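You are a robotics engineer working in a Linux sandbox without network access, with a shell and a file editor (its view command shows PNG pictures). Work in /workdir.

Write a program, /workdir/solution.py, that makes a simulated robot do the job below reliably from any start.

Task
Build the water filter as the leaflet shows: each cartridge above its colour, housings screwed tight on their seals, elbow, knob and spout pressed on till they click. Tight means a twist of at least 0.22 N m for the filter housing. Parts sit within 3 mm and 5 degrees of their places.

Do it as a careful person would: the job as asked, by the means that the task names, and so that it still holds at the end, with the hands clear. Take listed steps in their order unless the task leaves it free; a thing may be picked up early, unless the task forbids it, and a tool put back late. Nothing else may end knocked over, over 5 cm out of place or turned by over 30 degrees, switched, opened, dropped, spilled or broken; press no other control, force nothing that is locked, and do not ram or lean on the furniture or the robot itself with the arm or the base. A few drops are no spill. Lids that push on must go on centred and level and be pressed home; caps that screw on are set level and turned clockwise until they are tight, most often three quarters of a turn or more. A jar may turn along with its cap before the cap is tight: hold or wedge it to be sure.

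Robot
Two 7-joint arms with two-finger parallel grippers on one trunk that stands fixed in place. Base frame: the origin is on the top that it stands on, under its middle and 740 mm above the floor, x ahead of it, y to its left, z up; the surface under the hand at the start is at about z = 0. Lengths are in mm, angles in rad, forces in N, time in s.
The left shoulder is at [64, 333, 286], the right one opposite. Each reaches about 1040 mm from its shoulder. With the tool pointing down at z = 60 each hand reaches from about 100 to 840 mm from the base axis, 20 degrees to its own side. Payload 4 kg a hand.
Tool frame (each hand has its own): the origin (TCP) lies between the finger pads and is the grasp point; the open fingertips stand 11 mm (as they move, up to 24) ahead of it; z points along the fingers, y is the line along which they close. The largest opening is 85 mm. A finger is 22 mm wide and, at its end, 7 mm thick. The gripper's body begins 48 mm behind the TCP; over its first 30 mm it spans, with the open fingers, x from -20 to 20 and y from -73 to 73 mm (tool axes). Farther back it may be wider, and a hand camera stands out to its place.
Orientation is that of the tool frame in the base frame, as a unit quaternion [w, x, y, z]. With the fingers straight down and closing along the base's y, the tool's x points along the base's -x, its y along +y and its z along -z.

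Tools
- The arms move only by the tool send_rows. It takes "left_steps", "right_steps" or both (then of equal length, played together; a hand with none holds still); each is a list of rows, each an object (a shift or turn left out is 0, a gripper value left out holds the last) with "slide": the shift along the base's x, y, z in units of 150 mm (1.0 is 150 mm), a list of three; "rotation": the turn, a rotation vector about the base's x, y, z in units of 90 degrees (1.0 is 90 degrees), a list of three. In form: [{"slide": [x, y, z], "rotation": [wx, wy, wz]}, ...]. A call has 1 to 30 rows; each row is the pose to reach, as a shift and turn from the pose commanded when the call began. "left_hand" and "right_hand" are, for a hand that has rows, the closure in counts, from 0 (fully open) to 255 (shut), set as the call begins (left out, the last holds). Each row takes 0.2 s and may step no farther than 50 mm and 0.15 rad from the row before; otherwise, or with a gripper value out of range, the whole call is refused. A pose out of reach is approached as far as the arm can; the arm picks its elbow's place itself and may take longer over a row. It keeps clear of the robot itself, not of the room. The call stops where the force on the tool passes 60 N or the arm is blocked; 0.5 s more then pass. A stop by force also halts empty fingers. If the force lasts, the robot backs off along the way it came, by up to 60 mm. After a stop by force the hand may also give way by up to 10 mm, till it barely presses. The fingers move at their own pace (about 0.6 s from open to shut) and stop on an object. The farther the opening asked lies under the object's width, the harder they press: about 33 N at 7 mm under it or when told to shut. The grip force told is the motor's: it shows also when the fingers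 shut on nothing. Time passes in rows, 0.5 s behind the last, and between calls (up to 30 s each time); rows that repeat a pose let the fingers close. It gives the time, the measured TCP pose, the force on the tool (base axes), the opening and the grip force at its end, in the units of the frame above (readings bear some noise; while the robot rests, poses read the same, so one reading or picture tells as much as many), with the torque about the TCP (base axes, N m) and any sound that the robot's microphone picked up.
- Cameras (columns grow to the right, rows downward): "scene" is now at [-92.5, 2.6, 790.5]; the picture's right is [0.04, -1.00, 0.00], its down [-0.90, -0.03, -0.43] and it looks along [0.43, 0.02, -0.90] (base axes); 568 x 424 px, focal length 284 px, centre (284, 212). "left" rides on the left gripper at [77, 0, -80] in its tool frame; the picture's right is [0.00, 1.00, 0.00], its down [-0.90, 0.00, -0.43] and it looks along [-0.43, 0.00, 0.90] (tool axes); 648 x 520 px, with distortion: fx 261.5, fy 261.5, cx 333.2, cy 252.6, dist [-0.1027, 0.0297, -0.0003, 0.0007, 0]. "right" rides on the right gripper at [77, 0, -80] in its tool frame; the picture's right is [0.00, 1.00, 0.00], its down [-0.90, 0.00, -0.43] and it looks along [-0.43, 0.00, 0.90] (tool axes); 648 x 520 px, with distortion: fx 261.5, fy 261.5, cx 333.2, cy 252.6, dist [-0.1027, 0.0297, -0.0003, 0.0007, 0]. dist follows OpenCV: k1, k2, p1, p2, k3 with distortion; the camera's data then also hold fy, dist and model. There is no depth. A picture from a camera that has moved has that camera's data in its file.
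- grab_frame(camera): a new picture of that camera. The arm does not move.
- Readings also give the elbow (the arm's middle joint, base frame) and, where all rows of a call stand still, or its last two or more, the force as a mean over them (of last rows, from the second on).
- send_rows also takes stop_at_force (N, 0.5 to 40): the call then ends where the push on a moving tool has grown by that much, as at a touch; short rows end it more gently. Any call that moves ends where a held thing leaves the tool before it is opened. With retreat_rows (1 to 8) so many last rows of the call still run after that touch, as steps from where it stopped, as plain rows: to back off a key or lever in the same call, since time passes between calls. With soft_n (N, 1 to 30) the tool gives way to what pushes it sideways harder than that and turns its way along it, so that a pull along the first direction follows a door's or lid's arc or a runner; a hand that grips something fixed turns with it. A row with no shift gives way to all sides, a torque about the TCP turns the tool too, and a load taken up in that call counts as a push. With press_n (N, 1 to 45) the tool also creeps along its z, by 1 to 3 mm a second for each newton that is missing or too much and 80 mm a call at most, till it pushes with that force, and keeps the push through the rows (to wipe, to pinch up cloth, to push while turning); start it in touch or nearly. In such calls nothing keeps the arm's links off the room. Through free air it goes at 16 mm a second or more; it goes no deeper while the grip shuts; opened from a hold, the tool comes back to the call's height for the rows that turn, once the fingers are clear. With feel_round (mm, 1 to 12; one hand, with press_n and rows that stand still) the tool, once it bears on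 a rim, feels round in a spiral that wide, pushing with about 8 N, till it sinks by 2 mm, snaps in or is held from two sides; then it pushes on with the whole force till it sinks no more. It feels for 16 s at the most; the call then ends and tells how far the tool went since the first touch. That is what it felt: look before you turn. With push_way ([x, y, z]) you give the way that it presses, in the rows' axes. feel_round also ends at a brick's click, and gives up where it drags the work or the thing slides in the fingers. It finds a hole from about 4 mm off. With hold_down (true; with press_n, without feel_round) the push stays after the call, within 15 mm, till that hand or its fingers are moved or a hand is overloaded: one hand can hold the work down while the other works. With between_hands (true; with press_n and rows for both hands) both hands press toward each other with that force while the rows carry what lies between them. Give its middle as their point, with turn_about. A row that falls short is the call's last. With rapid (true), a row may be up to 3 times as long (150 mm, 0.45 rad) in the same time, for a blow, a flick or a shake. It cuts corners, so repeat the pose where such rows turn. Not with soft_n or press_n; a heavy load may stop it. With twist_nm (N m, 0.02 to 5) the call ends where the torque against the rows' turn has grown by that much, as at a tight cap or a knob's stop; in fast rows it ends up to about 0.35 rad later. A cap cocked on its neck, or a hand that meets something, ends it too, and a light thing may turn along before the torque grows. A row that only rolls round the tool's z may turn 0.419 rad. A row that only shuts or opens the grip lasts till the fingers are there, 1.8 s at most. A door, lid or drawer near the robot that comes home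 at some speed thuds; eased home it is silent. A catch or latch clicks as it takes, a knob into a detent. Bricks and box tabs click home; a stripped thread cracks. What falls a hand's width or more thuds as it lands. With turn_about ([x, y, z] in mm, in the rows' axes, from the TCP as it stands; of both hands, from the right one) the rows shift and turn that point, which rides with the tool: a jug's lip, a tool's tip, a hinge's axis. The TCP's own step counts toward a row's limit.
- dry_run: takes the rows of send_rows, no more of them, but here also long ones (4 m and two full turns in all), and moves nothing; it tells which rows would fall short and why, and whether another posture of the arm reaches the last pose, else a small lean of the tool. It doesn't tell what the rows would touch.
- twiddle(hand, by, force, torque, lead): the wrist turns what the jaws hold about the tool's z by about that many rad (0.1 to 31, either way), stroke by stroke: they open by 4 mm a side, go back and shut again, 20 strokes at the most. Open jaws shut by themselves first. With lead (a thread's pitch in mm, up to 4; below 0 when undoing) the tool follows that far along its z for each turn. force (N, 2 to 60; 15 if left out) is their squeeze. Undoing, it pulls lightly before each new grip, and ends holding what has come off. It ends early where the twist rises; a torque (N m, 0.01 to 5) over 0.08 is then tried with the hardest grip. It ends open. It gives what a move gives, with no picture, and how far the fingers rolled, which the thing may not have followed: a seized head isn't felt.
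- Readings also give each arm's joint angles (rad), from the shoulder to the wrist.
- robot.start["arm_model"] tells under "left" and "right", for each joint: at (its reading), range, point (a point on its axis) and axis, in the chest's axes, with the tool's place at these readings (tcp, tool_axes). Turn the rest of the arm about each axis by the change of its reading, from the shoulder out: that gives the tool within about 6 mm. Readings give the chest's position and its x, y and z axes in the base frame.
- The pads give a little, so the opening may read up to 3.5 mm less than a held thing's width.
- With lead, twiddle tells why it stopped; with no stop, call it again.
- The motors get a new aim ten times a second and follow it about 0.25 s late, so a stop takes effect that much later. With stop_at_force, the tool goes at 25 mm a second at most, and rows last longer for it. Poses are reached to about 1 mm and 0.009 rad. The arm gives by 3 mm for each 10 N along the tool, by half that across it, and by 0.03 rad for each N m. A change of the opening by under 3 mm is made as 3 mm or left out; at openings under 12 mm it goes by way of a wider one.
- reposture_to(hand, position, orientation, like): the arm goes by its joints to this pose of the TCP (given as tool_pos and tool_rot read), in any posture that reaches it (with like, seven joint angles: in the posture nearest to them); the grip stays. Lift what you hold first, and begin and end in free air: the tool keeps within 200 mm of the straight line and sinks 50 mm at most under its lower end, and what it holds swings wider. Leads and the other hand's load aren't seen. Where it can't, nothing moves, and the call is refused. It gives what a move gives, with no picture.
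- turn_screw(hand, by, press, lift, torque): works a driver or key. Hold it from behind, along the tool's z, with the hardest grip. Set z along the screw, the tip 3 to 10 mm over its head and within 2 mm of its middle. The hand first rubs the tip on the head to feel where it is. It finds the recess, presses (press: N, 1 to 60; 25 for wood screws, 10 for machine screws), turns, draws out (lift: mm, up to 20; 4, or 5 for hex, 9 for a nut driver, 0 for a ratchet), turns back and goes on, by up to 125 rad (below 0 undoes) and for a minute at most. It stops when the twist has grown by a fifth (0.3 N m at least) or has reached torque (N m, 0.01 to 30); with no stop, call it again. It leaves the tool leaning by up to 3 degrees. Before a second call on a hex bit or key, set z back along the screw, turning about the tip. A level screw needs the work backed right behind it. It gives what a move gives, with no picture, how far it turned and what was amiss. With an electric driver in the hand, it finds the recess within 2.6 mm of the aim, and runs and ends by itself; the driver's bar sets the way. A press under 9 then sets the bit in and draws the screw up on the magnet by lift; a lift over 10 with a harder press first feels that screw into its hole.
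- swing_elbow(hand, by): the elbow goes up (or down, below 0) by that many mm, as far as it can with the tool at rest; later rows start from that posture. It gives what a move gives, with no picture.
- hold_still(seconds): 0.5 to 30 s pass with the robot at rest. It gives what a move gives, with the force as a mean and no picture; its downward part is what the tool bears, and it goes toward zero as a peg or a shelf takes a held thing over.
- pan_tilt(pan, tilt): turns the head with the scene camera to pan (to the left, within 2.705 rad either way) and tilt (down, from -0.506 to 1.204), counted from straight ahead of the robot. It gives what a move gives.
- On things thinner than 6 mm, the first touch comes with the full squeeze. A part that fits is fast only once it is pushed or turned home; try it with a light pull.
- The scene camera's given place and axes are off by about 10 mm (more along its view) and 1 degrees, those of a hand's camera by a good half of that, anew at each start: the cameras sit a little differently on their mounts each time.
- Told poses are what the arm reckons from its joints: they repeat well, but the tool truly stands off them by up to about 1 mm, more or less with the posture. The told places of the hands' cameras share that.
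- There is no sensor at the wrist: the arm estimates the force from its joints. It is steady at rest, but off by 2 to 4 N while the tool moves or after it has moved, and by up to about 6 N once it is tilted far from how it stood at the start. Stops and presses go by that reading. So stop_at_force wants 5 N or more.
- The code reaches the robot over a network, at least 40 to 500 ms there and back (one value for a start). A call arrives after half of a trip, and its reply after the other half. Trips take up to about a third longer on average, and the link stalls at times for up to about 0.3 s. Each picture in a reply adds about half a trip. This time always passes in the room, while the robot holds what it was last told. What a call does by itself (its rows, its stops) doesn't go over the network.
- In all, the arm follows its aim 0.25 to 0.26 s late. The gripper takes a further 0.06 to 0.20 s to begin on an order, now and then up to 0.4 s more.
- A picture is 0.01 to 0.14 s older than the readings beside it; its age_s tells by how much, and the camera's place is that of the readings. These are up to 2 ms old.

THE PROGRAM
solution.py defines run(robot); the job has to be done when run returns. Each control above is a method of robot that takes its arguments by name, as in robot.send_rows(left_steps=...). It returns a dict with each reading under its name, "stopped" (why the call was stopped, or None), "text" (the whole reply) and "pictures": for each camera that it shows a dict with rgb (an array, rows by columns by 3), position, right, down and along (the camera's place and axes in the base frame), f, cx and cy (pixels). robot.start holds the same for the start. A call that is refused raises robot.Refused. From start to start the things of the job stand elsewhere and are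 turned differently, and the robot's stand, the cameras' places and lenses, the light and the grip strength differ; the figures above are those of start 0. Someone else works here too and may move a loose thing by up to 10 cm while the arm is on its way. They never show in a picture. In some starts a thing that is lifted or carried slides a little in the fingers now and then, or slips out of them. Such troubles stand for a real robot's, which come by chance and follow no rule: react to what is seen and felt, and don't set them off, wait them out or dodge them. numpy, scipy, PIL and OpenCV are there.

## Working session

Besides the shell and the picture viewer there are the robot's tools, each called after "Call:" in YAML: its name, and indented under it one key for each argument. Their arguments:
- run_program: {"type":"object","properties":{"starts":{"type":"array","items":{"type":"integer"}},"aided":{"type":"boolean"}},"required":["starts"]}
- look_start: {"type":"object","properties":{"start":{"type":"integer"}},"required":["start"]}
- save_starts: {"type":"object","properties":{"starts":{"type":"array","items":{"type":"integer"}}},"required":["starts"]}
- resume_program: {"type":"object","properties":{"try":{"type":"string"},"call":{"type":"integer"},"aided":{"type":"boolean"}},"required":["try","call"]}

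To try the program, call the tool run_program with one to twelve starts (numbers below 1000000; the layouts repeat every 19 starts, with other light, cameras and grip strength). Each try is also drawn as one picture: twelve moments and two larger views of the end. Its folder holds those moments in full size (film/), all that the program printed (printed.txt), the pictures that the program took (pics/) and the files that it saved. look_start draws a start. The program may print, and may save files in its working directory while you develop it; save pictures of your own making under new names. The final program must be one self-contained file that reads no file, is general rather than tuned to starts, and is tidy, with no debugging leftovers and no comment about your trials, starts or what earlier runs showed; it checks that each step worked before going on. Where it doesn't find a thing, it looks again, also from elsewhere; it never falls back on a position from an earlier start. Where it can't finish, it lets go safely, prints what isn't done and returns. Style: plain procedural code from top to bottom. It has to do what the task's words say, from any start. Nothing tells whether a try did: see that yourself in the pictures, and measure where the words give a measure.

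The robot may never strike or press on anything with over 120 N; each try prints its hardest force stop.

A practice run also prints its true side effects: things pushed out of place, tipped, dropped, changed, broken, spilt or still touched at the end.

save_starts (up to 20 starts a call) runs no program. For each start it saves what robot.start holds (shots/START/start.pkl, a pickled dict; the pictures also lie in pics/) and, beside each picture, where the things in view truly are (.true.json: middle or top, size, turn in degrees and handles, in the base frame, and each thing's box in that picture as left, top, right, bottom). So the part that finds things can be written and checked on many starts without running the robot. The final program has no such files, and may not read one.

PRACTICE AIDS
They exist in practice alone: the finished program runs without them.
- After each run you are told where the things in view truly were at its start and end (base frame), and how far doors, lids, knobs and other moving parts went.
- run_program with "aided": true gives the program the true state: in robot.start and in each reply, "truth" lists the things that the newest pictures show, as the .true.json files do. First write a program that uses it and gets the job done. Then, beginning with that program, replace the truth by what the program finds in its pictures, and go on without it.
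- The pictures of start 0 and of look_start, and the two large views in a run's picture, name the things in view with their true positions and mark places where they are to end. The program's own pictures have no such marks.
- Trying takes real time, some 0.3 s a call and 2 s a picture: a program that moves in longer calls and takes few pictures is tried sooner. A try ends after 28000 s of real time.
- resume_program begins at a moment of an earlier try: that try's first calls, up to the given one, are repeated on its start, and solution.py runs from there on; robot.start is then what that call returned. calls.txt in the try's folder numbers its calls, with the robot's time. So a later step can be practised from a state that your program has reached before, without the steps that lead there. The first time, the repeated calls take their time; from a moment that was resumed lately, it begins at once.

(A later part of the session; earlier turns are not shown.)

```bash
cd /workdir/dev; cat src/30_pictures.py src/32_fit.py
```

```text
# ---------------------------------------------------------------- pictures

MOUNT = shift(77, 0, -80) @ turn("y", -25.45) @ turn("z", 90)  # a hand camera's nominal place in the tool's frame
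COARSE = 3  # pixels to a cell of the picture of the robot itself


def ramp(values, low, high):
    return np.clip((values - low) / (high - low), 0, 1)


def robot_balls():
    """Spheres that fill the whole robot as it stands now."""
    balls = []
    for hand in HANDS:
        tool, points, axes = forward(hand, joints_of(hand))
        centres, radii = arm_balls(points, axes)
        own = np.vstack([hand_balls(width_of(hand)), [(0, y, -55, 13) for y in (-18, -9, 0, 9, 18)]])
        own = own[np.linalg.norm(own[:, :3] - MOUNT[:3, 3], axis=1) > own[:, 3] + 30]
        balls += [np.c_[centres[0], radii + 8], [[*points[0, 1], 75]],
                  np.c_[place(tool_pose(hand), own[:, :3]), np.maximum(own[:, 3], 2) + 1]]
    balls.append([(60, y, z, 52) for y in (330, -330) for z in range(35, 330, 35)])
    balls.append([(0, 0, 35, 52), (0, 0, 70, 50), (52, 0, 98, 30)] + [(15 - z / 4, 0, z, 34) for z in range(100, 700, 35)])
    return np.vstack(balls)


def make_view(camera, picture):
    """A picture with its camera, and its colours as they differ from the mat's."""
    told = shift(*picture["position"])
    told[:3, :3] = Rotation.from_matrix(np.array([picture["right"], picture["down"], picture["along"]]).T).as_matrix()
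    tool = tool_pose(camera) if camera in HANDS else None
    if camera in HANDS:
        told[:3, 3] = tool[:3, 3] + told[:3, :3] @ MOUNT[:3, :3].T @ MOUNT[:3, 3]
    logs = np.log(cv2.GaussianBlur(picture["rgb"].astype(np.float32), (0, 0), 0.8) + 6)
    light, red, blue = logs[..., 1], logs[..., 0] - logs[..., 1], logs[..., 2] - logs[..., 1]
    green = np.where(light > 4, -np.maximum(red, blue), -1)
    mat = green > np.percentile(green, 93) - 0.06
    S.tints[camera].append([np.median(red[mat]), np.median(blue[mat])])
    tint = np.median(S.tints[camera], 0)
    colour = np.dstack([light - np.median(light[mat]), red - tint[0], blue - tint[1]]).astype(np.float32)
    held = [(thing, tool_pose(hand) @ thing.in_hand) for hand, thing in S.held.items() if thing]
    return SimpleNamespace(camera=camera, told=told, colour=colour, rgb=picture["rgb"], robot=robot_balls(), shade=None, held=held,
                           tool=tool,  #dev
                           focus=np.array([picture["f"], picture.get("fy", picture["f"])]),
                           centre=np.array([picture["cx"], picture["cy"]]), dist=np.array(picture.get("dist", np.zeros(5))))


def look(camera):
    return make_view(camera, S.robot.grab_frame(camera=camera)["pictures"][camera])


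def eye(view):
    """The camera's pose, corrected for how it sits on its mount."""
    return view.told @ twist(S.mounts[view.camera])


def pixels(view, local):
    """Where points given in the camera's frame lie in the picture."""
    depth = np.maximum(local[..., 2], 1e-3)
    x, y = np.clip(local[..., 0] / depth, -3, 3), np.clip(local[..., 1] / depth, -3, 3)
    k1, k2, p1, p2, k3 = (float(k) for k in view.dist)
    r = x * x + y * y
    scale = 1 + r * (k1 + r * (k2 + r * k3))
    bent = [x * scale + 2 * p1 * x * y + p2 * (r + 2 * x * x), y * scale + p1 * (r + 2 * y * y) + 2 * p2 * x * y]
    return np.stack([v * float(f) + float(c) for v, f, c in zip(bent, view.focus, view.centre)], -1)


def sample(image, spots, outside=cv2.BORDER_REPLICATE):
    flat = spots.reshape(len(spots), -1, 2).astype(np.float32)
    return cv2.remap(image, flat, None, cv2.INTER_LINEAR, borderMode=outside).reshape(spots.shape[:-1] + image.shape[2:])


def shade(view):
    """For each cell of the picture, how far the camera sees before the robot is in the way."""
    if view.shade is None:
        rows, columns = np.mgrid[:view.rgb.shape[0]:COARSE, :view.rgb.shape[1]:COARSE]
        lens = np.array([[view.focus[0], 0, view.centre[0]], [0, view.focus[1], view.centre[1]], [0, 0, 1]])
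        flat = cv2.undistortPoints(np.dstack([columns, rows]).reshape(-1, 1, 2).astype(float), lens, view.dist)[:, 0]
        rays = unit(np.c_[flat, np.ones(len(flat))]).astype(np.float32)
        reach = np.full(len(rays), 5000, np.float32)
        for centre, radius in zip(place(inverse(eye(view)), view.robot[:, :3]), view.robot[:, 3]):
            limit = centre @ centre - radius ** 2
            if limit > 0 and centre[2] > -radius:
                along = rays @ centre.astype(np.float32)
                hit = np.flatnonzero(along > np.sqrt(limit))
                reach[hit] = np.minimum(reach[hit], along[hit] - np.sqrt(np.maximum(along[hit] ** 2 - limit, 0)))
        view.shade = cv2.erode(reach.reshape(rows.shape), np.ones((3, 3)))
    return view.shade


def sight(view, points):
    """Where points lie in the picture, and whether the camera sees them past the robot."""
    local = place(inverse(eye(view)).astype(points.dtype), points)
    spots = pixels(view, local)
    reach = cv2.remap(shade(view), (spots / COARSE).reshape(len(spots), -1, 2).astype(np.float32), None, cv2.INTER_NEAREST)
    inside = ((spots > 3) & (spots < np.array(view.rgb.shape[1::-1]) - 4)).all(-1) & (local[..., 2] > 10)
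    return spots, inside & (reach.reshape(inside.shape) ** 2 > (local * local).sum(-1))


# ---------------------------------------------------------------- fitting shapes to edges

CONTRAST = np.array([[1 / 3, 1 / 3, 1 / 3], [1.3, -1.3, 0], [0, -1.3, 1.3]], np.float32)
# Edges of one open finger in the tool's frame; the other finger's are their mirror images.
FINGER_EDGES = np.array([[(9.3, 42.8, 8.8), (9.3, 49.1, 8.9)], [(-7.5, 42.8, 10.7), (9.6, 42.9, 10.5)],
                         [(-11.9, 43, -25.1), (-11.7, 43.05, 9.7)], [(10.2, 49.2, 8.9), (10.3, 49.7, 2.7)],
                         [(6.2, 56.55, -9.9), (6, 56.75, -23)], [(8.15, 60.6, -33.05), (8.45, 65.4, -35.1)],
                         [(15.7, 19.1, -61.75), (16.15, 29.2, -50.1)], [(10.35, 9, -49.4), (9.85, 18.5, -49.15)],
                         [(12.1, 72.5, -45), (13.15, 74.4, -61.1)]])


def outline(view, piece, pose):
    """Points along the outline of a convex piece, and the outline's direction at each."""
    points = place(pose, piece.points)
    local = place(inverse(eye(view)), points[:, :3])
    points, local = points[local[:, 2] > 10], local[local[:, 2] > 10]
    if len(points) < 3:
        return points[:0], points[:0]
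    flat = local[:, :2] / local[:, 2:] * view.focus
    first = cv2.convexHull(flat.astype(np.float32), returnPoints=False)[:, 0]
    second = np.roll(first, -1)
    lengths = np.linalg.norm(flat[second] - flat[first], axis=1) + 1e-9
    ends = np.cumsum(lengths)
    count = int(np.clip(ends[-1] / 3, 4, 400))
    along = (np.arange(count) + 0.5) * ends[-1] / count
    k = np.searchsorted(ends, along)
    a, b, share = first[k], second[k], 1 - (ends[k] - along) / lengths[k]
    share = share * local[a, 2] / (share * local[a, 2] + (1 - share) * local[b, 2])
    tangents = unit(points[b] - points[a])
    keep = np.abs(tangents @ (pose @ piece.pose)[:3, 2]) >= (0.9 if piece.link else 0)
    return (points[a] + (points[b] - points[a]) * share[:, None])[keep], tangents[keep]


def covered(view, points, owners, kind, pose, skip):
    """Which points on a thing are hidden from the camera by its other pieces or by other things."""
    hidden = np.zeros(len(points), bool)
    rays = unit(eye(view)[:3, 3] - points)
    others = [(other.kind, at) for other, at in [(other, other.pose) for other in S.things] + view.held
              if other is not skip and at is not None]
    for number, (other, at) in enumerate([(kind, pose)] + others):
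        for index, piece in enumerate(SHAPES[other]):
            middle, size = (at @ piece.pose)[:3, 3], np.linalg.norm(piece.half)
            nearest = ((middle - points) * rays).sum(1)
            test = (np.linalg.norm(points + rays * np.maximum(nearest, 0)[:, None] - middle, axis=1) < size + 1) & ~hidden
            test &= (owners != index) | (number > 0)
            if test.any():
                steps = np.maximum(nearest[test, None] + np.linspace(-size, size, 16 if size < 60 else 90), 2)
                depth = depth_field(piece, at, points[test, None] + rays[test, None] * steps[..., None])
                hidden[test] = depth.min(1) < (0.3 if number else -0.2)
    return hidden


def search_edges(view, points, tangents, reach):
    """For points on expected edges: how far off the picture's edges lie, how strong they are, and the change
    of that distance as the points move."""
    to_camera = inverse(eye(view))
    spots, *moved = (pixels(view, place(to_camera, points + 0.01 * step)) for step in (0, tangents, *np.eye(3)))
    along = unit(moved[0] - spots)
    normals = np.c_[along[:, 1], -along[:, 0]]
    slopes = np.stack([((other - spots) * normals).sum(1) / 0.01 for other in moved[1:]], 1)
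    steps = np.arange(-reach - 1.5, reach + 1.6, 0.5)
    image = view.rgb.astype(np.float32)
    profile = sum(sample(image, (spots + k * along)[:, None] + steps[:, None] * normals[:, None]) for k in (-1, 0, 1)) / 3
    rise, steps = np.linalg.norm((profile[:, 4:] - profile[:, :-4]) @ CONTRAST.T, axis=2), steps[2:-2]
    peaks = (rise[:, 1:-1] >= rise[:, :-2]) & (rise[:, 1:-1] > rise[:, 2:])
    k = np.argmax(peaks * np.sqrt(rise[:, 1:-1]) * np.exp(-0.5 * (steps[1:-1] / reach) ** 2), 1) + 1
    a, b, c = (rise[np.arange(len(k)), k + d] for d in (-1, 0, 1))
    offsets = steps[k] + 0.25 * np.clip((a - c) / np.minimum(a - 2 * b + c, -1e-6), -2, 2)
    return SimpleNamespace(points=points, spots=spots, normals=normals, slopes=slopes, offsets=offsets,
                           weights=ramp(b, 7, 20) * peaks.any(1))


def edges_of(view, thing, pose, reach):
    """The picture's edges near those parts of a thing's outline that the camera should see, or None."""
    lines = [outline(view, piece, pose) for piece in SHAPES[thing.kind] + RIMS.get(thing.kind, [])]
    points, tangents = (np.vstack(v) for v in zip(*lines))
    owners = np.repeat(np.arange(len(lines)), [len(line[0]) for line in lines])
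    seen = sight(view, points)[1] if len(points) else np.zeros(0, bool)
    if seen.any():
        seen[seen] = ~covered(view, points[seen], owners[seen], thing.kind, pose, thing)
    return search_edges(view, points[seen], tangents[seen], reach) if seen.sum() > 3 else None


def motion_slopes(edges, frame):
    """The change of the edges' distances with a twist of the thing in this frame."""
    slopes, points = edges.slopes @ frame[:3, :3], place(inverse(frame), edges.points)
    return np.c_[slopes, np.cross(points, slopes) / 100]


def robust_step(slopes, offsets, weights, now, spread, tolerance):
    """The step that best explains the offsets, with outliers played down and with the unknowns held near zero."""
    step, stiffness = np.zeros(len(now)), 1 / np.square(spread)
    for _ in range(4):
        trust = weights / (1 + ((offsets - slopes @ step) / tolerance) ** 2) ** 2
        step = np.linalg.solve(slopes.T @ (slopes * trust[:, None]) + np.diag(stiffness),
                               slopes.T @ (offsets * trust) - stiffness * now)
    return step


def middle_of(kind, pose):
    points = place(pose, np.vstack([piece.points for piece in SHAPES[kind]]))
    return (points.min(0) + points.max(0)) / 2


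def distance_between(thing, other):
    if thing.pose is None or other.pose is None:
        return np.inf
    return np.linalg.norm(middle_of(thing.kind, thing.pose) - middle_of(other.kind, other.pose))


def fit(views, thing, pose, spread, reaches=(5, 4, 3, 2, 2), frame=None):
    """Moves a thing from this pose, as freely as the spread allows, onto its edges in the views.

    Gives the new pose and the share of its outline that lies on edges.
    """
    frame = shift(*middle_of(thing.kind, pose)) if frame is None else frame
    change, share = np.zeros(6), 0.0
    for reach in reaches:
        now = frame @ twist(change) @ inverse(frame) @ pose
        found = [edges for edges in (edges_of(view, thing, now, reach) for view in views) if edges]
        if not found:
            break
        slopes = np.vstack([motion_slopes(edges, frame @ shift(*change[:3])) for edges in found])
        offsets, weights = (np.concatenate(v) for v in zip(*[(edges.offsets, edges.weights) for edges in found]))
        step = robust_step(slopes, offsets, weights, change, spread, 0.4 + reach / 2)
        change = change + step
        share = (weights * (np.abs(offsets - slopes @ step) < 1.2)).sum() / max(len(weights), 15)
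    return frame @ twist(change) @ inverse(frame) @ pose, share


def best_slide(views, thing, pose, across, along):
    """The pose slid over the table, by up to so much across and along its y, to where its outline meets the most edges."""
    grid = np.stack(np.meshgrid(np.arange(-across, across + 0.1, 0.75), np.arange(-along, along + 0.1, 0.75), 0), -1)
    slides = place(turn("z", heading(pose[:3, 1]) - 90), grid.reshape(-1, 3)).astype(np.float32)
    score = -0.01 * np.linalg.norm(slides, axis=1)
    for view in views:
        edges, image = edges_of(view, thing, pose, 1), view.rgb.astype(np.float32)
        if edges:
            spots = pixels(view, place(inverse(eye(view)), edges.points[::2] + slides[:, None]))
            rise = sample(image, spots + edges.normals[::2]) - sample(image, spots - edges.normals[::2])
            score += np.sqrt(np.minimum(np.linalg.norm(rise @ CONTRAST.T, axis=2), 60)).sum(1)
    return shift(*slides[np.argmax(score)]) @ pose


def finger_edges(view):
    """Points along the open fingers' edges as the camera's mount is told to be, and the edges' directions."""
    lines = np.vstack([FINGER_EDGES, FINGER_EDGES[:, ::-1] * [1, -1, 1]])
    shares = [(line, k) for line in lines for k in np.arange(0.7, np.linalg.norm(line[1] - line[0]), 1.4)]
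    tangents = np.array([unit(line[1] - line[0]) for line, _ in shares])
    points = np.array([line[0] for line, _ in shares]) + tangents * np.array([[k] for _, k in shares])
    tool = view.told @ inverse(MOUNT)
    return place(tool, points), tangents @ tool[:3, :3].T


def find_fingers(views):
    """A first guess of how a hand's camera sits on its mount, from where its pictures show the open fingers."""
    view = views[0]
    light = np.mean([np.clip(other.colour[..., 0], -1.5, -0.3) for other in views], 0)
    light = cv2.GaussianBlur(light.astype(np.float32), (0, 0), 2)
    points, tangents = (v[::2] for v in finger_edges(view))
    normals = search_edges(view, points, tangents, 1).normals
    steps = np.arange(-21, 21.1, 1.5)
    shifts = np.stack(np.meshgrid(steps[4:-4], steps[4:-4], steps), -1).reshape(-1, 3)
    spots = pixels(view, place(inverse(view.told), points) - shifts[:, None])
    score = ((sample(light, spots + 3 * normals) - sample(light, spots - 3 * normals)) * (spots[..., 1] < len(light) - 3)).sum(1)
    S.mounts[view.camera] = np.r_[shifts[np.argmax(score)], 0, 0, 0]


def calibrate(views, things, reaches):
    """Fits the cameras' mounts, and the places of things that stand flat on the table, to all views at once."""
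    cameras = list(S.mounts)
    spread = np.r_[np.tile([8, 8, 8, 1.5, 1.5, 1.5], len(cameras)), np.tile([50, 50, 0.001, 0.001, 0.001, 30], len(things))]
    for reach in reaches:
        slopes, offsets, weights = [], [], []
        for view in views:
            found = [(len(cameras) + k, edges_of(view, thing, thing.pose, reach)) for k, thing in enumerate(things)]
            if view.camera in HANDS:
                points, tangents = finger_edges(view)
                found.append((None, search_edges(view, points, tangents, reach)))
                found[-1][1].weights *= 0.3 * (found[-1][1].spots[:, 1] < len(view.rgb) - 5)
            for k, edges in found:
                if edges:
                    rows = np.zeros((len(edges.offsets), len(cameras) + len(things), 6))
                    rows[:, cameras.index(view.camera)] = -motion_slopes(edges, eye(view))
                    if k:
                        rows[:, k] = motion_slopes(edges, things[k - len(cameras)].pose)
                    slopes.append(rows.reshape(len(rows), -1))
                    offsets.append(edges.offsets)
                    weights.append(edges.weights)
        now = np.r_[np.ravel([S.mounts[camera] for camera in cameras]), np.zeros(6 * len(things))]
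        steps = robust_step(np.vstack(slopes), np.concatenate(offsets), np.concatenate(weights), now, spread, 0.4 + reach / 2)
        steps = steps.reshape(-1, 6)
        for camera, step in zip(cameras, steps):
            S.mounts[camera] = S.mounts[camera] + step
        for thing, step in zip(things, steps[len(cameras):]):
            thing.pose = thing.pose @ twist(step)
    for view in views:
        view.shade = None
```

```bash
cd /workdir/dev; cat src/34_find.py src/36_survey.py
```

```text
# ---------------------------------------------------------------- finding things

PAINTS = ("pale blue", "blue", "red", "orange", "white", "black", "grey")
LEVELS = (3, 8, 13, 19, 28, 44, 60, 77)  # heights at which the views are laid over each other
CELL = 2.0
LYING = {"cartridge": (40, 16.5, 0), "housing": (46, 26.3, 1.7), "knob": (11.5, 13.2, 0),  # middle, its height, pitch
         "elbow": (21, 8.8, 0), "spout": (60, 9.6, 4.2)}


def lying(kind, side=1):
    """How a part lies on the table, with its middle over the origin and its top end towards x."""
    middle, height, pitch = LYING[kind]
    return shift(z=height) @ turn("y", 90 + pitch) @ turn("z", 90 * side) @ shift(z=-middle)


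def resting_poses(kind):
    """The ways in which a thing may rest, each with the turns about the vertical that look different."""
    all_round = range(0, 360, 10)
    if kind in ("base", "board"):
        return [(np.eye(4), range(-45, 46, 3))]
    if kind == "seal":
        return [(shift(z=z), [0]) for z in (0, RAIL_TOP)]
    if kind in ("elbow", "spout"):
        rests = [lying(kind, side) for side in (1, -1)]
        if kind == "spout":  # its hook may rest on something
            rests += [shift(z=3) @ turn("y", -4) @ turn("x", roll * side) @ lying(kind, side) for side in (1, -1) for roll in (0, 10)]
        return [(rest, range(0, 360, 6)) for rest in rests]
    return [(np.eye(4), [0]), (lying(kind), all_round)]


def paint_maps(view):
    """For each pixel, how surely it shows something other than the mat, and how well it matches each paint."""
    light, red, blue = np.moveaxis(view.colour, 2, 0)
    solid = np.maximum(ramp(np.hypot(red, blue), 0.05, 0.13), ramp(-light, 0.9, 1.2))
    bluish, deep = ramp(blue - red, 0.15, 0.28), ramp(blue - red, 0.42, 0.65)
    warm, pink = ramp(red - blue, 0.3, 0.45), ramp(blue, -0.12, -0.03) * ramp(red, 0.35, 0.45)
    grey = ramp(red + blue, 0.08, 0.2) * (1 - bluish) * (1 - warm)
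    return np.dstack([solid, bluish * (1 - deep), deep, warm * pink, warm * (1 - pink), grey * ramp(light, -0.45, -0.2),
                      grey * ramp(-light, 0.3, 0.6), grey * ramp(light, -0.8, -0.5)])


def lay_over(views, low, high, cell, levels):
    """Adds up the views' paint maps on level grids, the nearer views counting more. Gives the sums and the weights."""
    x, y = np.meshgrid(np.arange(low[0], high[0], cell), np.arange(low[1], high[1], cell), indexing="ij")
    sums = np.zeros((len(levels), *x.shape, 1 + len(PAINTS)), np.float32)
    weights = np.zeros(sums.shape[:-1], np.float32)
    for view in views:
        maps = paint_maps(view)
        for k, z in enumerate(levels):
            points = np.dstack([x, y, np.full(x.shape, z)]).astype(np.float32)
            spots, seen = sight(view, points)
            weight = seen * np.minimum(400 ** 2 / np.square(points - eye(view)[:3, 3].astype(np.float32)).sum(-1), 1.5)
            sums[k] += sample(maps, spots) * weight[..., None]
            weights[k] += weight
    return sums, weights


def paint_slices(views, low, high):
    """For each level, cell and paint, how well the views agree that something of that paint is there."""
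    sums, weights = lay_over(views, low, high, CELL, LEVELS)
    means = sums / (weights[..., None] + 0.01)
    paints = ramp(means[..., :1], 0.45, 0.9) * ramp(means[..., 1:], 0.1, 0.7)
    dull = (means[0, ..., 0] > 0.6) & (means[0, ..., 1 + PAINTS.index("orange")] < 0.5)
    wide = cv2.morphologyEx(cv2.medianBlur(dull.astype(np.uint8), 7), cv2.MORPH_OPEN, np.ones((71, 71), np.uint8))  # leaflets, walls
    return SimpleNamespace(low=np.array(low), paints=paints, free=np.array([wide == 0] * len(LEVELS)))


def claim(slices, thing):
    """Marks the cells that a thing fills, so that no other thing is sought there."""
    k, i, j = np.nonzero(slices.free & (slices.paints.max(-1) > 0.05))
    points = np.c_[slices.low + CELL * np.c_[i, j], np.take(LEVELS, k)]
    gap = np.full(len(points), FAR)
    gap_to_pieces(SHAPES[thing.kind], thing.pose, points, np.zeros(len(points)), gap)
    slices.free[k, i, j] = gap > 1.5


def stencils(thing, rest):
    """For each paint of a thing, some points (x, y, level) inside what has that paint, the deepest first, and round it."""
    corners = place(rest, np.vstack([piece.points for piece in SHAPES[thing.kind]]))
    x, y = (np.arange(low - 12, high + 12, 1.5) for low, high in zip(corners.min(0)[:2], corners.max(0)[:2]))
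    cells = np.stack(np.meshgrid(x, y, np.arange(len(LEVELS))), -1).reshape(-1, 3)
    levels = cells[:, 2].astype(int)
    points = np.c_[cells[:, :2], np.take(LEVELS, levels)]
    depths = np.array([depth_field(piece, rest, points) for piece in SHAPES[thing.kind]])
    if thing.kind == "spout":  # chrome mirrors the mat, but for a streak along its top
        depths = np.array([depth_field(piece, shift(z=2) @ rest, points) for piece in SHAPES[thing.kind]])
        depths[1] += 5 * (depths[1] < 0.5)
    found = []
    for paint in thing.paints:
        depth = depths[np.resize(thing.paints, len(depths)) == paint].min(0)
        areas = np.bincount(levels, depth < 0.5)
        useful = areas[levels] >= 0.3 * areas.max()
        inside, around = (S.dice.permutation(np.flatnonzero(useful & test))[:100] for test in (depth < 0.5, (depth > 4) & (depth < 12)))
        found.append((paint, cells[inside[np.argsort(depth[inside])]], cells[around]))
    return found


def guesses(slices, thing, count=3):
    """The poses at which a thing best matches the slices, with their scores."""
    _, rows, columns = slices.free.shape
    images = {paint: np.array([slices.paints[..., PAINTS.index(paint)]] * 2) for paint in thing.paints}
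    for image in images.values():
        image[0] *= slices.free
    found = []
    for rest, turns in resting_poses(thing.kind):
        parts = stencils(thing, rest)
        paint, (anchor, *_), _ = parts[0]
        starts = S.dice.permutation(np.argwhere(images[paint][0, int(anchor[2])] > 0.3))[:2500]
        poses = [turn("z", angle) @ shift(*-anchor[:2]) for angle in turns]
        scores = np.zeros((len(poses), len(starts)))
        for score, pose in zip(scores, poses):
            for paint, *stencil in parts:
                for image, points, weight in zip(images[paint], stencil, (1, -0.8)):
                    steps = np.rint(place(pose, points) / [CELL, CELL, 1]).astype(int) @ [columns, 1, rows * columns]
                    score += image.take((starts @ [columns, 1])[:, None] + steps, mode="clip").mean(1) * weight / len(parts)
        for _ in range(min(count, len(starts))):
            a, b = np.unravel_index(np.argmax(scores), scores.shape)
            found.append((scores[a, b], shift(*(slices.low + CELL * starts[b])) @ poses[a] @ rest))
            scores[:, np.linalg.norm(starts - starts[b], axis=1) < 25 / CELL] = -1
    return sorted(found, key=lambda pair: -pair[0])


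def best_views(views, point, count):
    """The nearest views that see this point."""
    seeing = [view for view in views if sight(view, point[None])[1][0]]
    return sorted(seeing, key=lambda view: np.linalg.norm(eye(view)[:3, 3] - point))[:count]


def play_of(thing, pose, slack):
    """How freely a resting thing may be fitted: it slides and turns, and a lying one may also rest askew."""
    askew = abs(pose[2, 2]) < 0.7 and thing.kind in ("elbow", "spout")
    return [slack, slack, 0.3, *[1.5] * 2, 4 * slack] if askew else [slack, slack, 0.01, 0.01, 0.01, 4 * slack]


def settle(thing, pose):
    """Takes note of a thing's pose; what sits on the base goes along with it."""
    thing.pose = pose
    for part in S.things:
        if part.seat is not None:
            part.pose = S.base.pose @ part.seat


def confirm(thing, views, slack=3):
    """Fits a thing where it is thought to rest, and tells whether the views show it there."""
    play, slid = play_of(thing, thing.pose, slack), best_slide(views, thing, thing.pose, 3 + 3 * slack, 3 + 3 * slack)
    pose, share = fit(views, thing, thing.pose, play, (8, 6, 4, 3, 2, 2))
    if np.linalg.norm(middle_of(thing.kind, slid) - middle_of(thing.kind, pose)) > 1.2:
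        other, more = fit(views, thing, slid, play, (4, 3, 2, 2))
        pose, share = (other, more) if more > share + 0.04 else (pose, share)
    note("confirm", thing, pose, share)  #dev
    if share > 0.45:
        settle(thing, pose)
    return share > 0.45


def identify(thing, views, slices):
    """Looks for a thing in the views, and sets its pose if it is there."""
    options, best = guesses(slices, thing), 0
    for score, pose in options[:6]:
        if score > max(0.45, options[0][0] - 0.2):
            pose, share = fit(best_views(views, middle_of(thing.kind, pose), 5), thing, pose, play_of(thing, pose, 4))
            note(f"  guess {score:.2f}", thing, pose, share)  #dev
            if share > 0.52 and score + share > best:
                thing.pose, best = pose, score + share
    if best:
        claim(slices, thing)


def identify_missing(things, views, low, high):
    slices = paint_slices(views, low, high)
    for thing in S.things:
        if thing.pose is not None:
            claim(slices, thing)
    for thing in things:
        if thing.pose is None:
            identify(thing, views, slices)


def seems_gone(thing, view):
    """Whether the view shows bare mat where the thing should be."""
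    spots, seen = sight(view, place(thing.pose, balls_of(thing.kind)[:, :3]))
    near = np.linalg.norm(thing.pose[:3, 3] - eye(view)[:3, 3]) < 400
    return near and seen.mean() > 0.6 and sample(paint_maps(view)[..., 0], spots[None, seen]).mean() < 0.3


# ---------------------------------------------------------------- looking round

LEAN = 25.0  # how far the leaflets lean back
EVERYWHERE = (-100, -800), (900, 900)


def fence_in(wall, ahead):
    """Until the table has been seen from near: keeps the arms off the walls, high over the table, and short of
    the leaflets, which stand behind a base that is this far ahead."""
    S.wall = wall
    S.furniture = [block((ahead + 380, -900, 0), (1200, 900, 1200)), block((-100, -900, 0), (900, 900, 140)),
                   block((0, -900, 0), (400, 900, 330), shift(ahead + 80) @ turn("y", LEAN))]


def mat_edge(views):
    """How far the mat reaches to the left, where the wall stands."""
    sums, weights = lay_over(views, (100, 0), (600, 1000), 4, [0])
    mat = ndimage.binary_opening(sums[0, ..., 0] < 0.3 * weights[0], np.ones((9, 9)))
    return 4.0 * np.flatnonzero(mat.any(0)).max(initial=100)


def map_clutter(views, cell=6.0):
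    """Maps the room taken by everything but the known things, as distances from it."""
    levels = np.arange(3, 200, 18.0)
    sums, weights = lay_over(views, *EVERYWHERE, cell, levels)
    solid = (sums[..., 0] >= 0.6 * weights) & (weights - sums[..., 0] < 1)
    edge = mat_edge(views)
    solid[:, :, int((edge - EVERYWHERE[0][1]) / cell) - 2:] = False
    k, i, j = np.nonzero(solid)
    gap, points = np.full(len(k), FAR), np.c_[EVERYWHERE[0] + cell * np.c_[i, j], levels[k]]
    for thing in S.things:
        if thing.pose is not None:
            gap_to_pieces(SHAPES[thing.kind], thing.pose, points, np.zeros(len(k)), gap)
    solid[k, i, j] = gap > np.where(k == 0, 14, 0)
    heights = (levels[0] + 18 * (np.cumprod(solid, 0).sum(0) - 0.5)) * ndimage.binary_opening(solid[0], np.ones((2, 2)))
    tall = (heights > 70) & (heights < levels[-1])
    heights = np.maximum(heights, ndimage.maximum_filter(np.minimum(1.5 * heights * tall, 200) * (weights[0] > 0.5), 5))

    slope = np.tan(np.radians(LEAN))
    sheets = ndimage.maximum_filter1d(solid & (weights > 0), 2, axis=1, origin=-1)
    sheets[:, :int((S.base_place[0] - EVERYWHERE[0][0]) / cell)] = False
    sheets = np.all([ndimage.shift(sheet, (-round(z * slope / cell), 0), order=0, cval=1) for sheet, z in zip(sheets, levels)], 0)
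    behind = np.maximum.accumulate(ndimage.binary_opening(sheets, np.ones((1, 8))), 0)
    behind = ndimage.minimum_filter1d(ndimage.maximum_filter1d(behind, 15, axis=1), 13, axis=1)
    heights = np.where(ndimage.maximum_filter(behind, (7, 5)), np.minimum(heights, 8), heights)
    heights = np.where(behind, (np.cumsum(behind, 0) - 0.5) * cell / slope, heights)

    field = ndimage.distance_transform_edt((np.arange(75) + 0.5) * cell > heights[..., None], cell) - cell / 2
    S.clutter = SimpleNamespace(origin=np.r_[EVERYWHERE[0], cell / 2], cell=cell, field=field.astype(np.float32))
    S.dev_heights = heights  #dev
    S.wall, S.furniture = edge + 18, S.furniture[:1]


def camera_over(point, distance, lean, angle):
    """The tool pose that puts the hand's camera at that distance from a point, back along the fingers' line."""
    return shift(*point) @ turn("z", angle) @ turn("y", 180 - lean) @ shift(-MOUNT[0, 3], 0, -MOUNT[2, 3] - distance)


def look_from(hands, poses, costs):
    """A list with the view from the best of the tool poses, by the first hand that gets there; else an empty one."""
    for hand in hands:
        try:
            if not S.held[hand] and go_to_one_of(hand, poses, costs):
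                return [look(hand)]
        except Setback as why:
            print("Could not get a view:", why)
    return []


def look_down(hands, x, y, height, facing=None):
    ways = [(lean, angle) for lean in (0, 20) for angle in range(0, 360, 30)]
    costs = [0.1 * lean + (0 if facing is None else 2 - 2 * np.cos(np.radians(angle - facing)) + 2 * abs(np.sin(np.radians(angle))))
             for lean, angle in ways]
    return look_from(hands, [camera_over((x, y, 0), height, *way) for way in ways], costs)


def hands_for(y):
    """The hands in the order in which they are asked to look at something."""
    return HANDS if y > 0.5 * S.base_place[1] else HANDS[::-1]


def scan_table(offset=0):
    """Views of all the places where parts may lie."""
    x, y = S.base_place
    views = []
    for hands, lanes in ((HANDS[::-1], [-330, -110]), (HANDS, [110, 300])):
        for ahead, facing in ((130 - offset, 0), ((200 + x) / 2 - offset, 180), (x + 70, 0)):
            for lane in lanes:
                views += look_down(hands, ahead, y + lane - offset, 390, facing)
            lanes.reverse()
    return views


def table_limits():
    return (-80, S.base_place[1] - 520), (S.base_place[0] + 300, S.wall)


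def find_base_from_head():
    """Raises the arms out of the way, and finds roughly where the base stands."""
    reach = max(forward("left", joints_of("left"))[1][0, :, 1].max() + 60, tool_pose("left")[1, 3] + 85)
    fence_in(max(reach, 455), 280)
    for hand in HANDS:
        park(hand)
    views = []
    for pans in ((0.55, -0.1), (0.9, 0.25, -0.5)):
        for pan in pans:
            call("pan_tilt", pan=pan, tilt=1.15)
            views.append(look("scene"))
        found = guesses(paint_slices(views, (0, -400), (700, 800)), S.base)
        note(f"head {found[0][0]:.2f} {found[1][0]:.2f} {mat_edge(views)}", S.base, found[0][1], 0)  #dev
        if found and found[0][0] > 0.55:
            S.base_place = found[0][1][:2, 3]
            fence_in(mat_edge(views), S.base_place[0])
            return
    raise Setback("the filter base is not in view")


def survey():
    """Learns how the hand cameras sit, where all things are and what else stands about."""
    views = []
    for offset in (0, 55, 110):
        views += scan_table(offset)
        if S.base.pose is None or S.board.pose is None:
            for hand in {view.camera for view in views}:
                find_fingers([view for view in views if view.camera == hand])
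            calibrate(views, [], (5, 3, 2))
            for thing in (S.base, S.board):
                thing.pose = next((pose for score, pose in guesses(paint_slices(views, *table_limits()), thing) if score > 0.6), None)
            if S.base.pose is None or S.board.pose is None:
                continue
            for along, reaches in ((60, (5, 4, 3)), (6, (3, 2, 2))):
                for thing in (S.base, S.board):
                    thing.pose = best_slide(best_views(views, thing.pose[:3, 3], 4), thing, thing.pose, 6, along)
                calibrate(views, [S.base, S.board], reaches)
        identify_missing(S.things, views, *table_limits())
        if all(thing.pose is not None for thing in S.things):
            break
    if S.base.pose is None or S.board.pose is None:
        raise Setback("the filter base or the seal board was not found")
    map_clutter(views)
    for thing in S.things:  #dev
        note("found", thing, thing.pose, 0)  #dev
    note(f"mounts {S.mounts} wall {S.wall}")  #dev


def look_round(x, y):
    """Three views of the table round a point."""
    return [view for dx, dy in ((50, 0), (-60, 100), (-60, -100)) for view in look_down(hands_for(y), x + dx, y + dy, 350)]


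def relocate(thing):
    """Finds the base or the board again after it has shifted."""
    views = look_round(*thing.pose[:2, 3])
    starts = [thing.pose] + [pose for score, pose in guesses(paint_slices(views, *table_limits()), thing) if score > 0.5]
    fits = [fit(views, thing, best_slide(views, thing, pose, 8, 40), play_of(thing, pose, 3)) for pose in starts]
    pose, share = max(fits, key=lambda pair: pair[1])
    note("relocate", thing, pose, share)  #dev
    if share > 0.45:
        settle(thing, pose)


def search(thing):
    """Finds a lost thing again: first round its last place, then all over the table."""
    views = []
    for wide in (False, True):
        if wide:
            views += scan_table(S.dice.uniform(0, 100))
        elif thing.last_seen is not None:
            views += look_round(*thing.last_seen)
        for other in S.things:
            if other.pose is not None and other.seat is None:
                near = best_views(views, middle_of(other.kind, other.pose), 3)
                if len(near) > 1 and not confirm(other, near) and any(seems_gone(other, view) for view in near):
                    lose(other)
        lost = [other for other in S.things if other.pose is None and other not in S.held.values()]
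        identify_missing(lost, views, *table_limits())
        if thing.pose is not None:
            return
    raise Setback(f"the {thing.name} was not found")


def lose(thing):
    thing.pose, thing.last_seen = None, thing.pose[:2, 3]


def read_bars():
    """The colours of the bars on the base's front, for each neck."""
    across, up = np.meshgrid(np.arange(-20, 21, 2.0), (9, 10, 11))
    points = np.array([place(S.base.pose, np.c_[np.full(up.size, -44.3), y + across.ravel(), up.ravel()]) for y in NECKS])
    ways = list(product((0, 30, -30, 55, -55), (40, 30, 22), range(0, 360, 90)))
    costs = [abs(side) / 20 + (40 - lean) / 5 + (angle % 180) / 45 for side, lean, angle in ways]
    for y, distance in ((0, 280), (40, 220), (-40, 220), (0, 330)):
        poses = [S.base.pose @ shift(-45, y, 15) @ turn("z", side) @ turn("y", -lean) @ camera_over((0, 0, 0), distance, 0, angle)
                 for side, lean, angle in ways]
        for view in look_from(HANDS, poses, costs):
            spots, seen = sight(view, points)
            seen &= ~covered(view, points.reshape(-1, 3), np.zeros(seen.size), "base", S.base.pose, S.base).reshape(seen.shape)
            light, red, blue = np.median(sample(view.colour, spots), 1).T
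            warmth, orange = red - blue, int(np.argmax(red - blue))
            black, white = sorted(set(range(3)) - {orange}, key=lambda k: light[k])
            note(f"bars {light} {warmth} {seen.mean(1)}")  #dev
            if seen.mean(1).min() > 0.7 and warmth[orange] > warmth[white] + 0.15 and light[white] > light[black] + 0.25:
                return [{white: "white", black: "black", orange: "orange"}[k] for k in range(3)]
    raise Setback("the colour bars could not be read")
```

```bash
cd /workdir/dev; cat src/40_plan.py; cat dbg.py
```

```text
# ---------------------------------------------------------------- choosing grips

ROUND = ("seal", "cartridge", "housing", "knob")
RISE = {"seal": 35, "cartridge": 40, "housing": 105, "knob": 35, "elbow": 35, "spout": 35}  # start of the way down
STEEPEST = {"seal": 0, "cartridge": 55, "housing": 0, "knob": 45, "elbow": 45, "spout": 75}  # tilt of the last grip
# Ways to take a part: the frame of the pinch, the width there, how far the pinch lies behind the fingertips, how far
# a slanting hand is set aside, the fingers' tilts from the frame's z, the hand's turns round that axis, and a cost.
ALL_ROUND, FINELY, ACROSS, ASKEW = range(0, 360, 30), range(0, 360, 15), (90, 270), (75, 90, 105, 255, 270, 285)
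TAKES = {
    "seal": [(shift(0, 22.5, 2.5), 5, 2.2, 0, (0,), ALL_ROUND, 0)],
    "cartridge": [(shift(z=68), 33, 14, 0, (0, 20), ALL_ROUND, 0), (shift(z=60), 33, 12, 0, (40, 55, 70, 90), FINELY, 0),
                  (shift(z=40), 33, 12, 0, (90, 110, 130), FINELY, 1)],
    "housing": [(shift(z=76), 49, 13, 0, (0,), ALL_ROUND, 0), (shift(z=62), 49, 13, 0, (35, 45, 60, 75), FINELY, 0),
                (shift(z=48), 49, 13, 0, (90, 105, 120, 135), FINELY, 0)],
    "knob": [(shift(z=14), 26, 8, 0, (0, 20), ALL_ROUND, 0), (shift(z=13), 26, 7, 3, (32, 45, 60), ALL_ROUND, 0.5),
             (shift(z=12), 26, 8, 3, (90, 115, 135), ALL_ROUND, 1)],
    "elbow": [(shift(8.75, 0, 32.5), 34.5, 12, 0, (0, 15), ACROSS, 0), (shift(z=30), 17, 10, 0, (0,), (0, 180), 0.5),
              (shift(8.75, 0, 32.5), 34.5, 8, 8.5, (30, 45, 65, 90, 115, 135), ACROSS, 0.3),
              (shift(z=20.6) @ turn("y", 90), 41.3, 8, 6, (50, 70, 90, 110, 130), ACROSS, 1.5)],
    "spout": [(shift(z=28), 22, 9, 5.5, (45, 60, 75, 90, 105, 120, 135), ASKEW, 0),
              (shift(z=30), 22, 8, 0, (50, 70), (0, 30, 60, 120, 150, 210, 240, 300, 330), 1),
              *[(shift(x, 0, z), 7, 7, 4, (70, 90, 110), ASKEW, 8 + x / 20) for x, z in ((0, 58), (0, 85), (51.6, 95))]],
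}


def back(tools, distance):
    return tools @ shift(z=-distance)


def lowest(tools, balls):
    return (place(tools, balls[:, :3])[..., 2] - balls[:, 3]).min(-1)


@cache
def grips_of(kind):
    """For each way to take a part, its grips. Those of one family differ only by a turn round the part's axis."""
    lists = []
    for frame, width, bite, aside, tilts, turns, cost in TAKES[kind]:
        grips, bulk = [], hand_balls(width + 9)
        bulk = bulk[bulk[:, 2] < -15]
        for tilt, flip, a in product(tilts, (0, 180), turns):
            pinch = turn("z", a) @ frame if kind in ROUND else frame @ turn("z", a)
            tool = pinch @ turn("y", 180 - tilt) @ shift(aside * np.cos(np.radians(tilt)), 0, bite - tip_reach(width)) @ turn("z", flip)
            centres = np.array([place(back(tool, distance), bulk[:, :3]) for distance in (0, 15, 30)])
            gap = min((depth_field(piece, np.eye(4), centres) - bulk[:, 3]).min() for piece in SHAPES[kind])
            if gap > 1 and (tilt or not flip or kind == "seal"):
                grips.append(SimpleNamespace(tool=tool, width=width, bite=bite, tilt=tilt, cost=cost + tilt / 45,
                                             family=(len(lists), tilt, flip, a * (kind not in ROUND))))
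        lists.append(grips)
    return lists


def grip_gap(hand, thing, tools, width, opening, floor=1):
    """The least gap round the hand as it comes to these poses, or leaves them, with that opening."""
    if thing.kind == "seal":
        tools = shift(z=2) @ tools
    wide = hand_balls(opening)
    gap = np.where((lowest(tools, np.vstack([wide, finger_balls(width)])) > floor) & (tools[:, 2, 2] < 0.1), FAR, -1.0)
    for distance in (0, 20, 45):
        alive = np.flatnonzero(gap > 0)
        if len(alive):
            centres = place(back(tools[alive], distance), wide[:, :3])
            gap[alive] = np.minimum.reduce([gap[alive], room_gap(centres, wide[:, 3], thing, table=False),
                                            trunk_gap(centres, wide[:, 3], BESIDE[hand])])
    return gap


def picks_of(thing, pose, steepest=180, lean=0.55):
    """The ways, cheapest first, in which a hand can take a part that rests at this pose."""
    picks = {}
    for grips, hand in product(grips_of(thing.kind), HANDS):
        grips = [grip for grip in grips if grip.tilt <= steepest and (pose[2] @ grip.tool[:, 2]) < 0.1
                 and abs(pose[2] @ grip.tool[:, 1]) < (lean if abs(pose[2, 2]) < 0.7 else 0.2)]
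        if not grips:
            continue
        tools, width = pose @ np.array([grip.tool for grip in grips]), grips[0].width
        floor = lowest(tools, np.vstack([finger_balls(width + 15), finger_balls(width)]))
        shy = np.clip((1.3 - floor) / np.maximum(-tools[:, 2, 2], 0.1), 0, max(grips[0].bite - 4, 0))  # of the table
        tools[:, :3, 3] -= shy[:, None] * tools[:, :3, 2]
        costs, openings = np.full(len(grips), np.inf), np.zeros(len(grips))
        for spare, extra in ((13, 0),) if thing.kind == "seal" else ((24, 0), (15, 0.5), (9, 1.5)):
            gap = grip_gap(hand, thing, tools, width, width + spare)
            cost = np.where(gap > 1.5, extra + 0.3 * np.maximum(10 - gap, 0), np.inf)
            openings[cost < costs] = width + spare
            costs = np.minimum(costs, cost)
        costs += [grip.cost for grip in grips] + 4 * np.abs(tools[:, 2, 1]) + 0.1 * shy
        clear = np.flatnonzero(np.isfinite(costs))
        for cost, index, joints in rank_ways(hand, [[back(t, 50), t, shift(z=50) @ t] for t in tools[clear]], costs[clear]):
            k = clear[index]
            picks.setdefault((hand, grips[k].family), SimpleNamespace(
                hand=hand, grip=grips[k], hold=back(grips[k].tool, shy[k]), opening=openings[k], joints=joints, cost=cost))
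    return sorted(picks.values(), key=lambda pick: pick.cost)


def hooked(tools, in_hand):
    """The tool's poses, leant about the fingertips so that the far side of a held seal hangs lower."""
    tips = shift(z=tip_reach(7))
    return tools @ tips @ turn("x", 10 * np.sign(in_hand[1, 3])) @ inverse(tips)


def choose_put(hand, thing, in_hand, width, targets, costs):
    """The best of these target poses for a part that the hand holds in this way."""
    tools = np.array(targets) @ inverse(in_hand)
    ends = hooked(tools, in_hand) if thing.kind == "seal" else tools
    gap = grip_gap(hand, thing, ends, width, width + 9, -1)
    clear = np.flatnonzero(gap > 1.5)
    ways = [[shift(z=RISE[thing.kind]) @ t, end, back(end, 50)] for t, end in zip(tools[clear], ends[clear])]
    for cost, index, joints in rank_ways(hand, ways, (costs + 0.3 * np.maximum(10 - gap, 0))[clear]):
        return SimpleNamespace(target=targets[clear[index]], joints=joints, cost=cost)
    return None


def choose_move(thing, picks, targets, costs):
    """The cheapest way for one hand to take a part with one of these picks to one of the targets."""
    best = None
    for pick in picks:
        if best and pick.cost + min(costs) + 1 > best.cost:
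            break
        put = choose_put(pick.hand, thing, inverse(pick.hold), pick.grip.width, targets, costs)
        if put and (not best or pick.cost + put.cost < best.cost):
            best = SimpleNamespace(pick=pick, targets=targets, costs=costs, cost=pick.cost + put.cost, last=False)
    return best


def turned_round(pose, step=30):
    return [pose @ turn("z", a) for a in range(0, 360, step)]


def free_spots(thing, count=3):
    """Places on the table, apart from each other, with room all round and in easy reach."""
    x, y = (v.ravel() for v in np.meshgrid(np.arange(130, 520, 15.0), S.base.pose[1, 3] + np.arange(-400, 360, 15.0)))
    room = np.full(len(x), np.inf)
    for z in (5, 40, 110):
        centres = np.c_[x, y, np.full(len(x), z)][:, None]
        gaps = [np.minimum(room_gap(centres, r, thing, table=False), trunk_gap(centres, r + 40)) for r in (0, FAR)]
        room = np.minimum(room, np.where(gaps[0] < FAR, gaps[0], FAR + gaps[1]))
    reach = np.array([np.hypot(x - 60, y - side) for side in (330, -330)])
    score = (room - 0.15 * np.maximum(reach - 620, 0).sum(0) - 0.2 * np.maximum(330 - reach, 0).sum(0)
             - 0.02 * np.linalg.norm(np.c_[x, y] - S.base.pose[:2, 3], axis=1))
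    score[room < 45] = -np.inf
    spots = []
    while len(spots) < count and np.isfinite(score.max()):
        best = np.argmax(score)
        spots.append(shift(x[best], y[best]))
        score[np.hypot(x - x[best], y - y[best]) < 110] = -np.inf
    return spots


def rests(thing, pose):
    """Where a part can be left between two grips: upright places, then ones where it lies on the same side as at
    this pose. Each is a list of like poses."""
    spots = free_spots(thing)
    if thing.kind in ROUND:
        upright = [turned_round(spot) for spot in spots]
    else:
        taken = [other.pose[:3, 3] for other in S.things if other.pose is not None and other is not thing]
        stands = [S.board.pose @ shift(0, y, STAND_TOP - STEM_LENGTH) for y in STANDS]
        upright = [[turned] for stand in stands for turned in turned_round(stand, 45)
                   if all(np.linalg.norm(stand[:3, 3] - point) > 15 for point in taken)]
    if thing.kind == "seal":
        return upright, []
    flat = [turned @ lying(thing.kind, 1 if pose[2, 1] * lying(thing.kind)[2, 1] > -0.5 else -1)
            for spot in spots for turned in turned_round(spot, 45)]
    return upright, [turned_round(rest, 180 if thing.kind in ROUND else 360) for rest in flat]


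def resting_places(thing, pose):
    """All poses at which a part may be left for a while, and their costs."""
    upright, flat = rests(thing, pose)
    groups = (upright, 0 if thing.kind in ROUND else 8), (flat, 4)
    places = [(rest, cost) for group, cost in groups for poses in group for rest in poses]
    return [rest for rest, _ in places], np.array([cost for _, cost in places], float)


def plan_clearing(thing):
    """A move that takes a part from where it is to a free place, or None."""
    targets, costs = resting_places(thing, thing.pose)
    return choose_move(thing, picks_of(thing, thing.pose), targets, costs) if targets else None


def gets_walled_in(thing):
    """Whether a part lies so near the base that it could not be gripped once the housings stand."""
    if (np.abs(place(inverse(S.base.pose), middle_of(thing.kind, thing.pose)[None])[0, :2]) > (160, 210)).any():
        return False
    furniture = S.furniture
    S.furniture = furniture + [turned([(27.2, DECK), (27.2, 131)], S.base.pose @ shift(y=y)) for y in NECKS]
    picks, S.furniture = picks_of(thing, thing.pose), furniture
    return len(picks) < 2


def plan_next_move(thing, goals):
    """The first move on the cheapest way to one of the goals, by way of up to three resting places; or None."""
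    picks = picks_of(thing, thing.pose)
    targets, costs, steepest = goals, np.zeros(len(goals)), STEEPEST[thing.kind]
    best = choose_move(thing, [pick for pick in picks if pick.grip.tilt <= steepest], targets, costs)
    if best:
        best.last = True
    upright, flat = rests(thing, thing.pose)
    for level, places in enumerate((upright + flat * (thing.kind == "spout"), flat, upright + flat), 1):
        if not picks or best and best.cost < picks[0].cost + 8 * level:
            break
        onward = []
        for poses in sorted(places, key=lambda poses: S.dice.random())[:24]:
            move = len(onward) < 6 and choose_move(thing, picks_of(thing, poses[0], steepest, 0.2)[:8], targets, costs)
            if move:
                onward.append((poses, move.cost + 5))
        if onward:
            targets = [pose for poses, _ in onward for pose in poses]
            costs, steepest = np.array([cost for poses, cost in onward for _ in poses]), 90
            move = choose_move(thing, picks, targets, costs)
            best = move if move and (not best or move.cost < best.cost) else best
    return best



# ---- dev instrumentation (never in the final build)
import pickle, time
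np.set_printoptions(precision=2,suppress=True,linewidth=200)
DBG=SimpleNamespace(f=None,truth={},log=[],t0=time.time(),n=0,pic=0,notes=[])
TRUE_NAME={'housing':'filter housing','seal':'housing seal','white cartridge':'sediment cartridge','black cartridge':'carbon cartridge','orange cartridge':'mineral cartridge','knob':'valve knob','elbow':'inlet elbow','spout':'swivel spout'}
def note(text,thing=None,pose=None,share=0):
    if DBG.f is None: DBG.f=open('dbg.txt','w')
    s=f"{DBG.n:4d} p{DBG.pic:03d} {S.read.get('clock',0):6.1f} {text}"
    if thing is not None:
        DBG.notes.append(dict(n=DBG.n,pic=DBG.pic,text=text,name=thing.name,kind=thing.kind,pose=pose,share=share,world=[(t.kind,t.name,t.pose) for t in S.things],held={h:(t.kind,t.name,t.in_hand,t.width) for h,t in S.held.items() if t}))
        s+=f' {thing.name}'
        if pose is not None:
            m=(pose@shift(*{'elbow':(8.75,0,21),'spout':(22.5,0,65),'base':(0,0,25),'board':(0,0,12),'housing':(0,0,46),'cartridge':(0,0,40),'knob':(0,0,11.5),'seal':(0,0,2.5)}[thing.kind]))[:3,3]
            s+=f" {share:.2f} at {m[0]:.1f},{m[1]:.1f},{m[2]:.1f} tilt {angle_between(pose[:3,2],UP):.1f} yaw {heading(pose[:3,0]):.1f}"
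            c=DBG.truth.get(TRUE_NAME.get(thing.name,thing.name))
            if c:
                t=min(c,key=lambda t:np.linalg.norm(m-t['centre'])); d=m-t['centre']
                s+=f" | err {d[0]:.1f},{d[1]:.1f},{d[2]:.1f} true tilt {t['tilt']} yaw {t['yaw']}"
    DBG.f.write(s+'\n'); DBG.f.flush()
def note_call(name,a,r):
    h=a.get('hand') or ('left' if 'left_steps' in a else 'right')
    opts={k:v for k,v in a.items() if k in('press_n','feel_round','stop_at_force','by','left_hand','right_hand')}
    if r.get('stopped') or r.get('heard') or 'press_n' in a or name=='twiddle' or a.get(h+'_hand')==255:
        note(f"  {name} {h} {opts} p {r[h+'_tool_pos']} F {r[h+'_contact_force']} w {r[h+'_grip_width']} {r.get('heard') or ''} {str(r.get('stopped') or '')[:110]} {r.get('fingers rolled','')}")
class Rec:
    def __init__(s,robot):
        s._r=robot; s.start=robot.start; s.Refused=robot.Refused; DBG.log.append(dict(name='start',args={},out=robot.start)); s.see(robot.start,True)
    def see(s,r,keep):
        new={}
        for t in r.get('truth') or []: new.setdefault(t['name'],[]).append(t)
        for k,v in new.items(): DBG.truth[k]=v+[u for u in DBG.truth.get(k,[]) if len(v)<3 and k in('filter housing','housing seal') and all(np.linalg.norm(np.subtract(u['centre'],w['centre']))>5 for w in v)][:3-len(v)]
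    def __getattr__(s,n):
        f=getattr(s._r,n)
        def g(**k):
            DBG.n+=1
            try: r=f(**k)
            except s.Refused as e:
                DBG.log.append(dict(name=n,args=k,out=None,err=str(e))); note('  REFUSED '+str(e)[:150]); raise
            if n=='grab_frame': DBG.pic=DBG.n; s.see(r,False)
            o=dict(r)
            if o.get('pictures'): o['pictures']={c:{**p,'rgb':cv2.imencode('.png',p['rgb'])[1]} for c,p in o['pictures'].items()}
            DBG.log.append(dict(name=n,args=k,out=o)); return r
        return g
_run=run
def run(robot):
    try: _run(Rec(robot))
    finally:
        pickle.dump(DBG.log,open('log.pkl','wb')); pickle.dump(dict(notes=DBG.notes,mounts=S.mounts,wall=getattr(S,'wall',0),heights=getattr(S,'dev_heights',None),base_place=getattr(S,'base_place',None)),open('notes.pkl','wb')); print('real',round(time.time()-DBG.t0),'cpu',round(time.process_time()))
```

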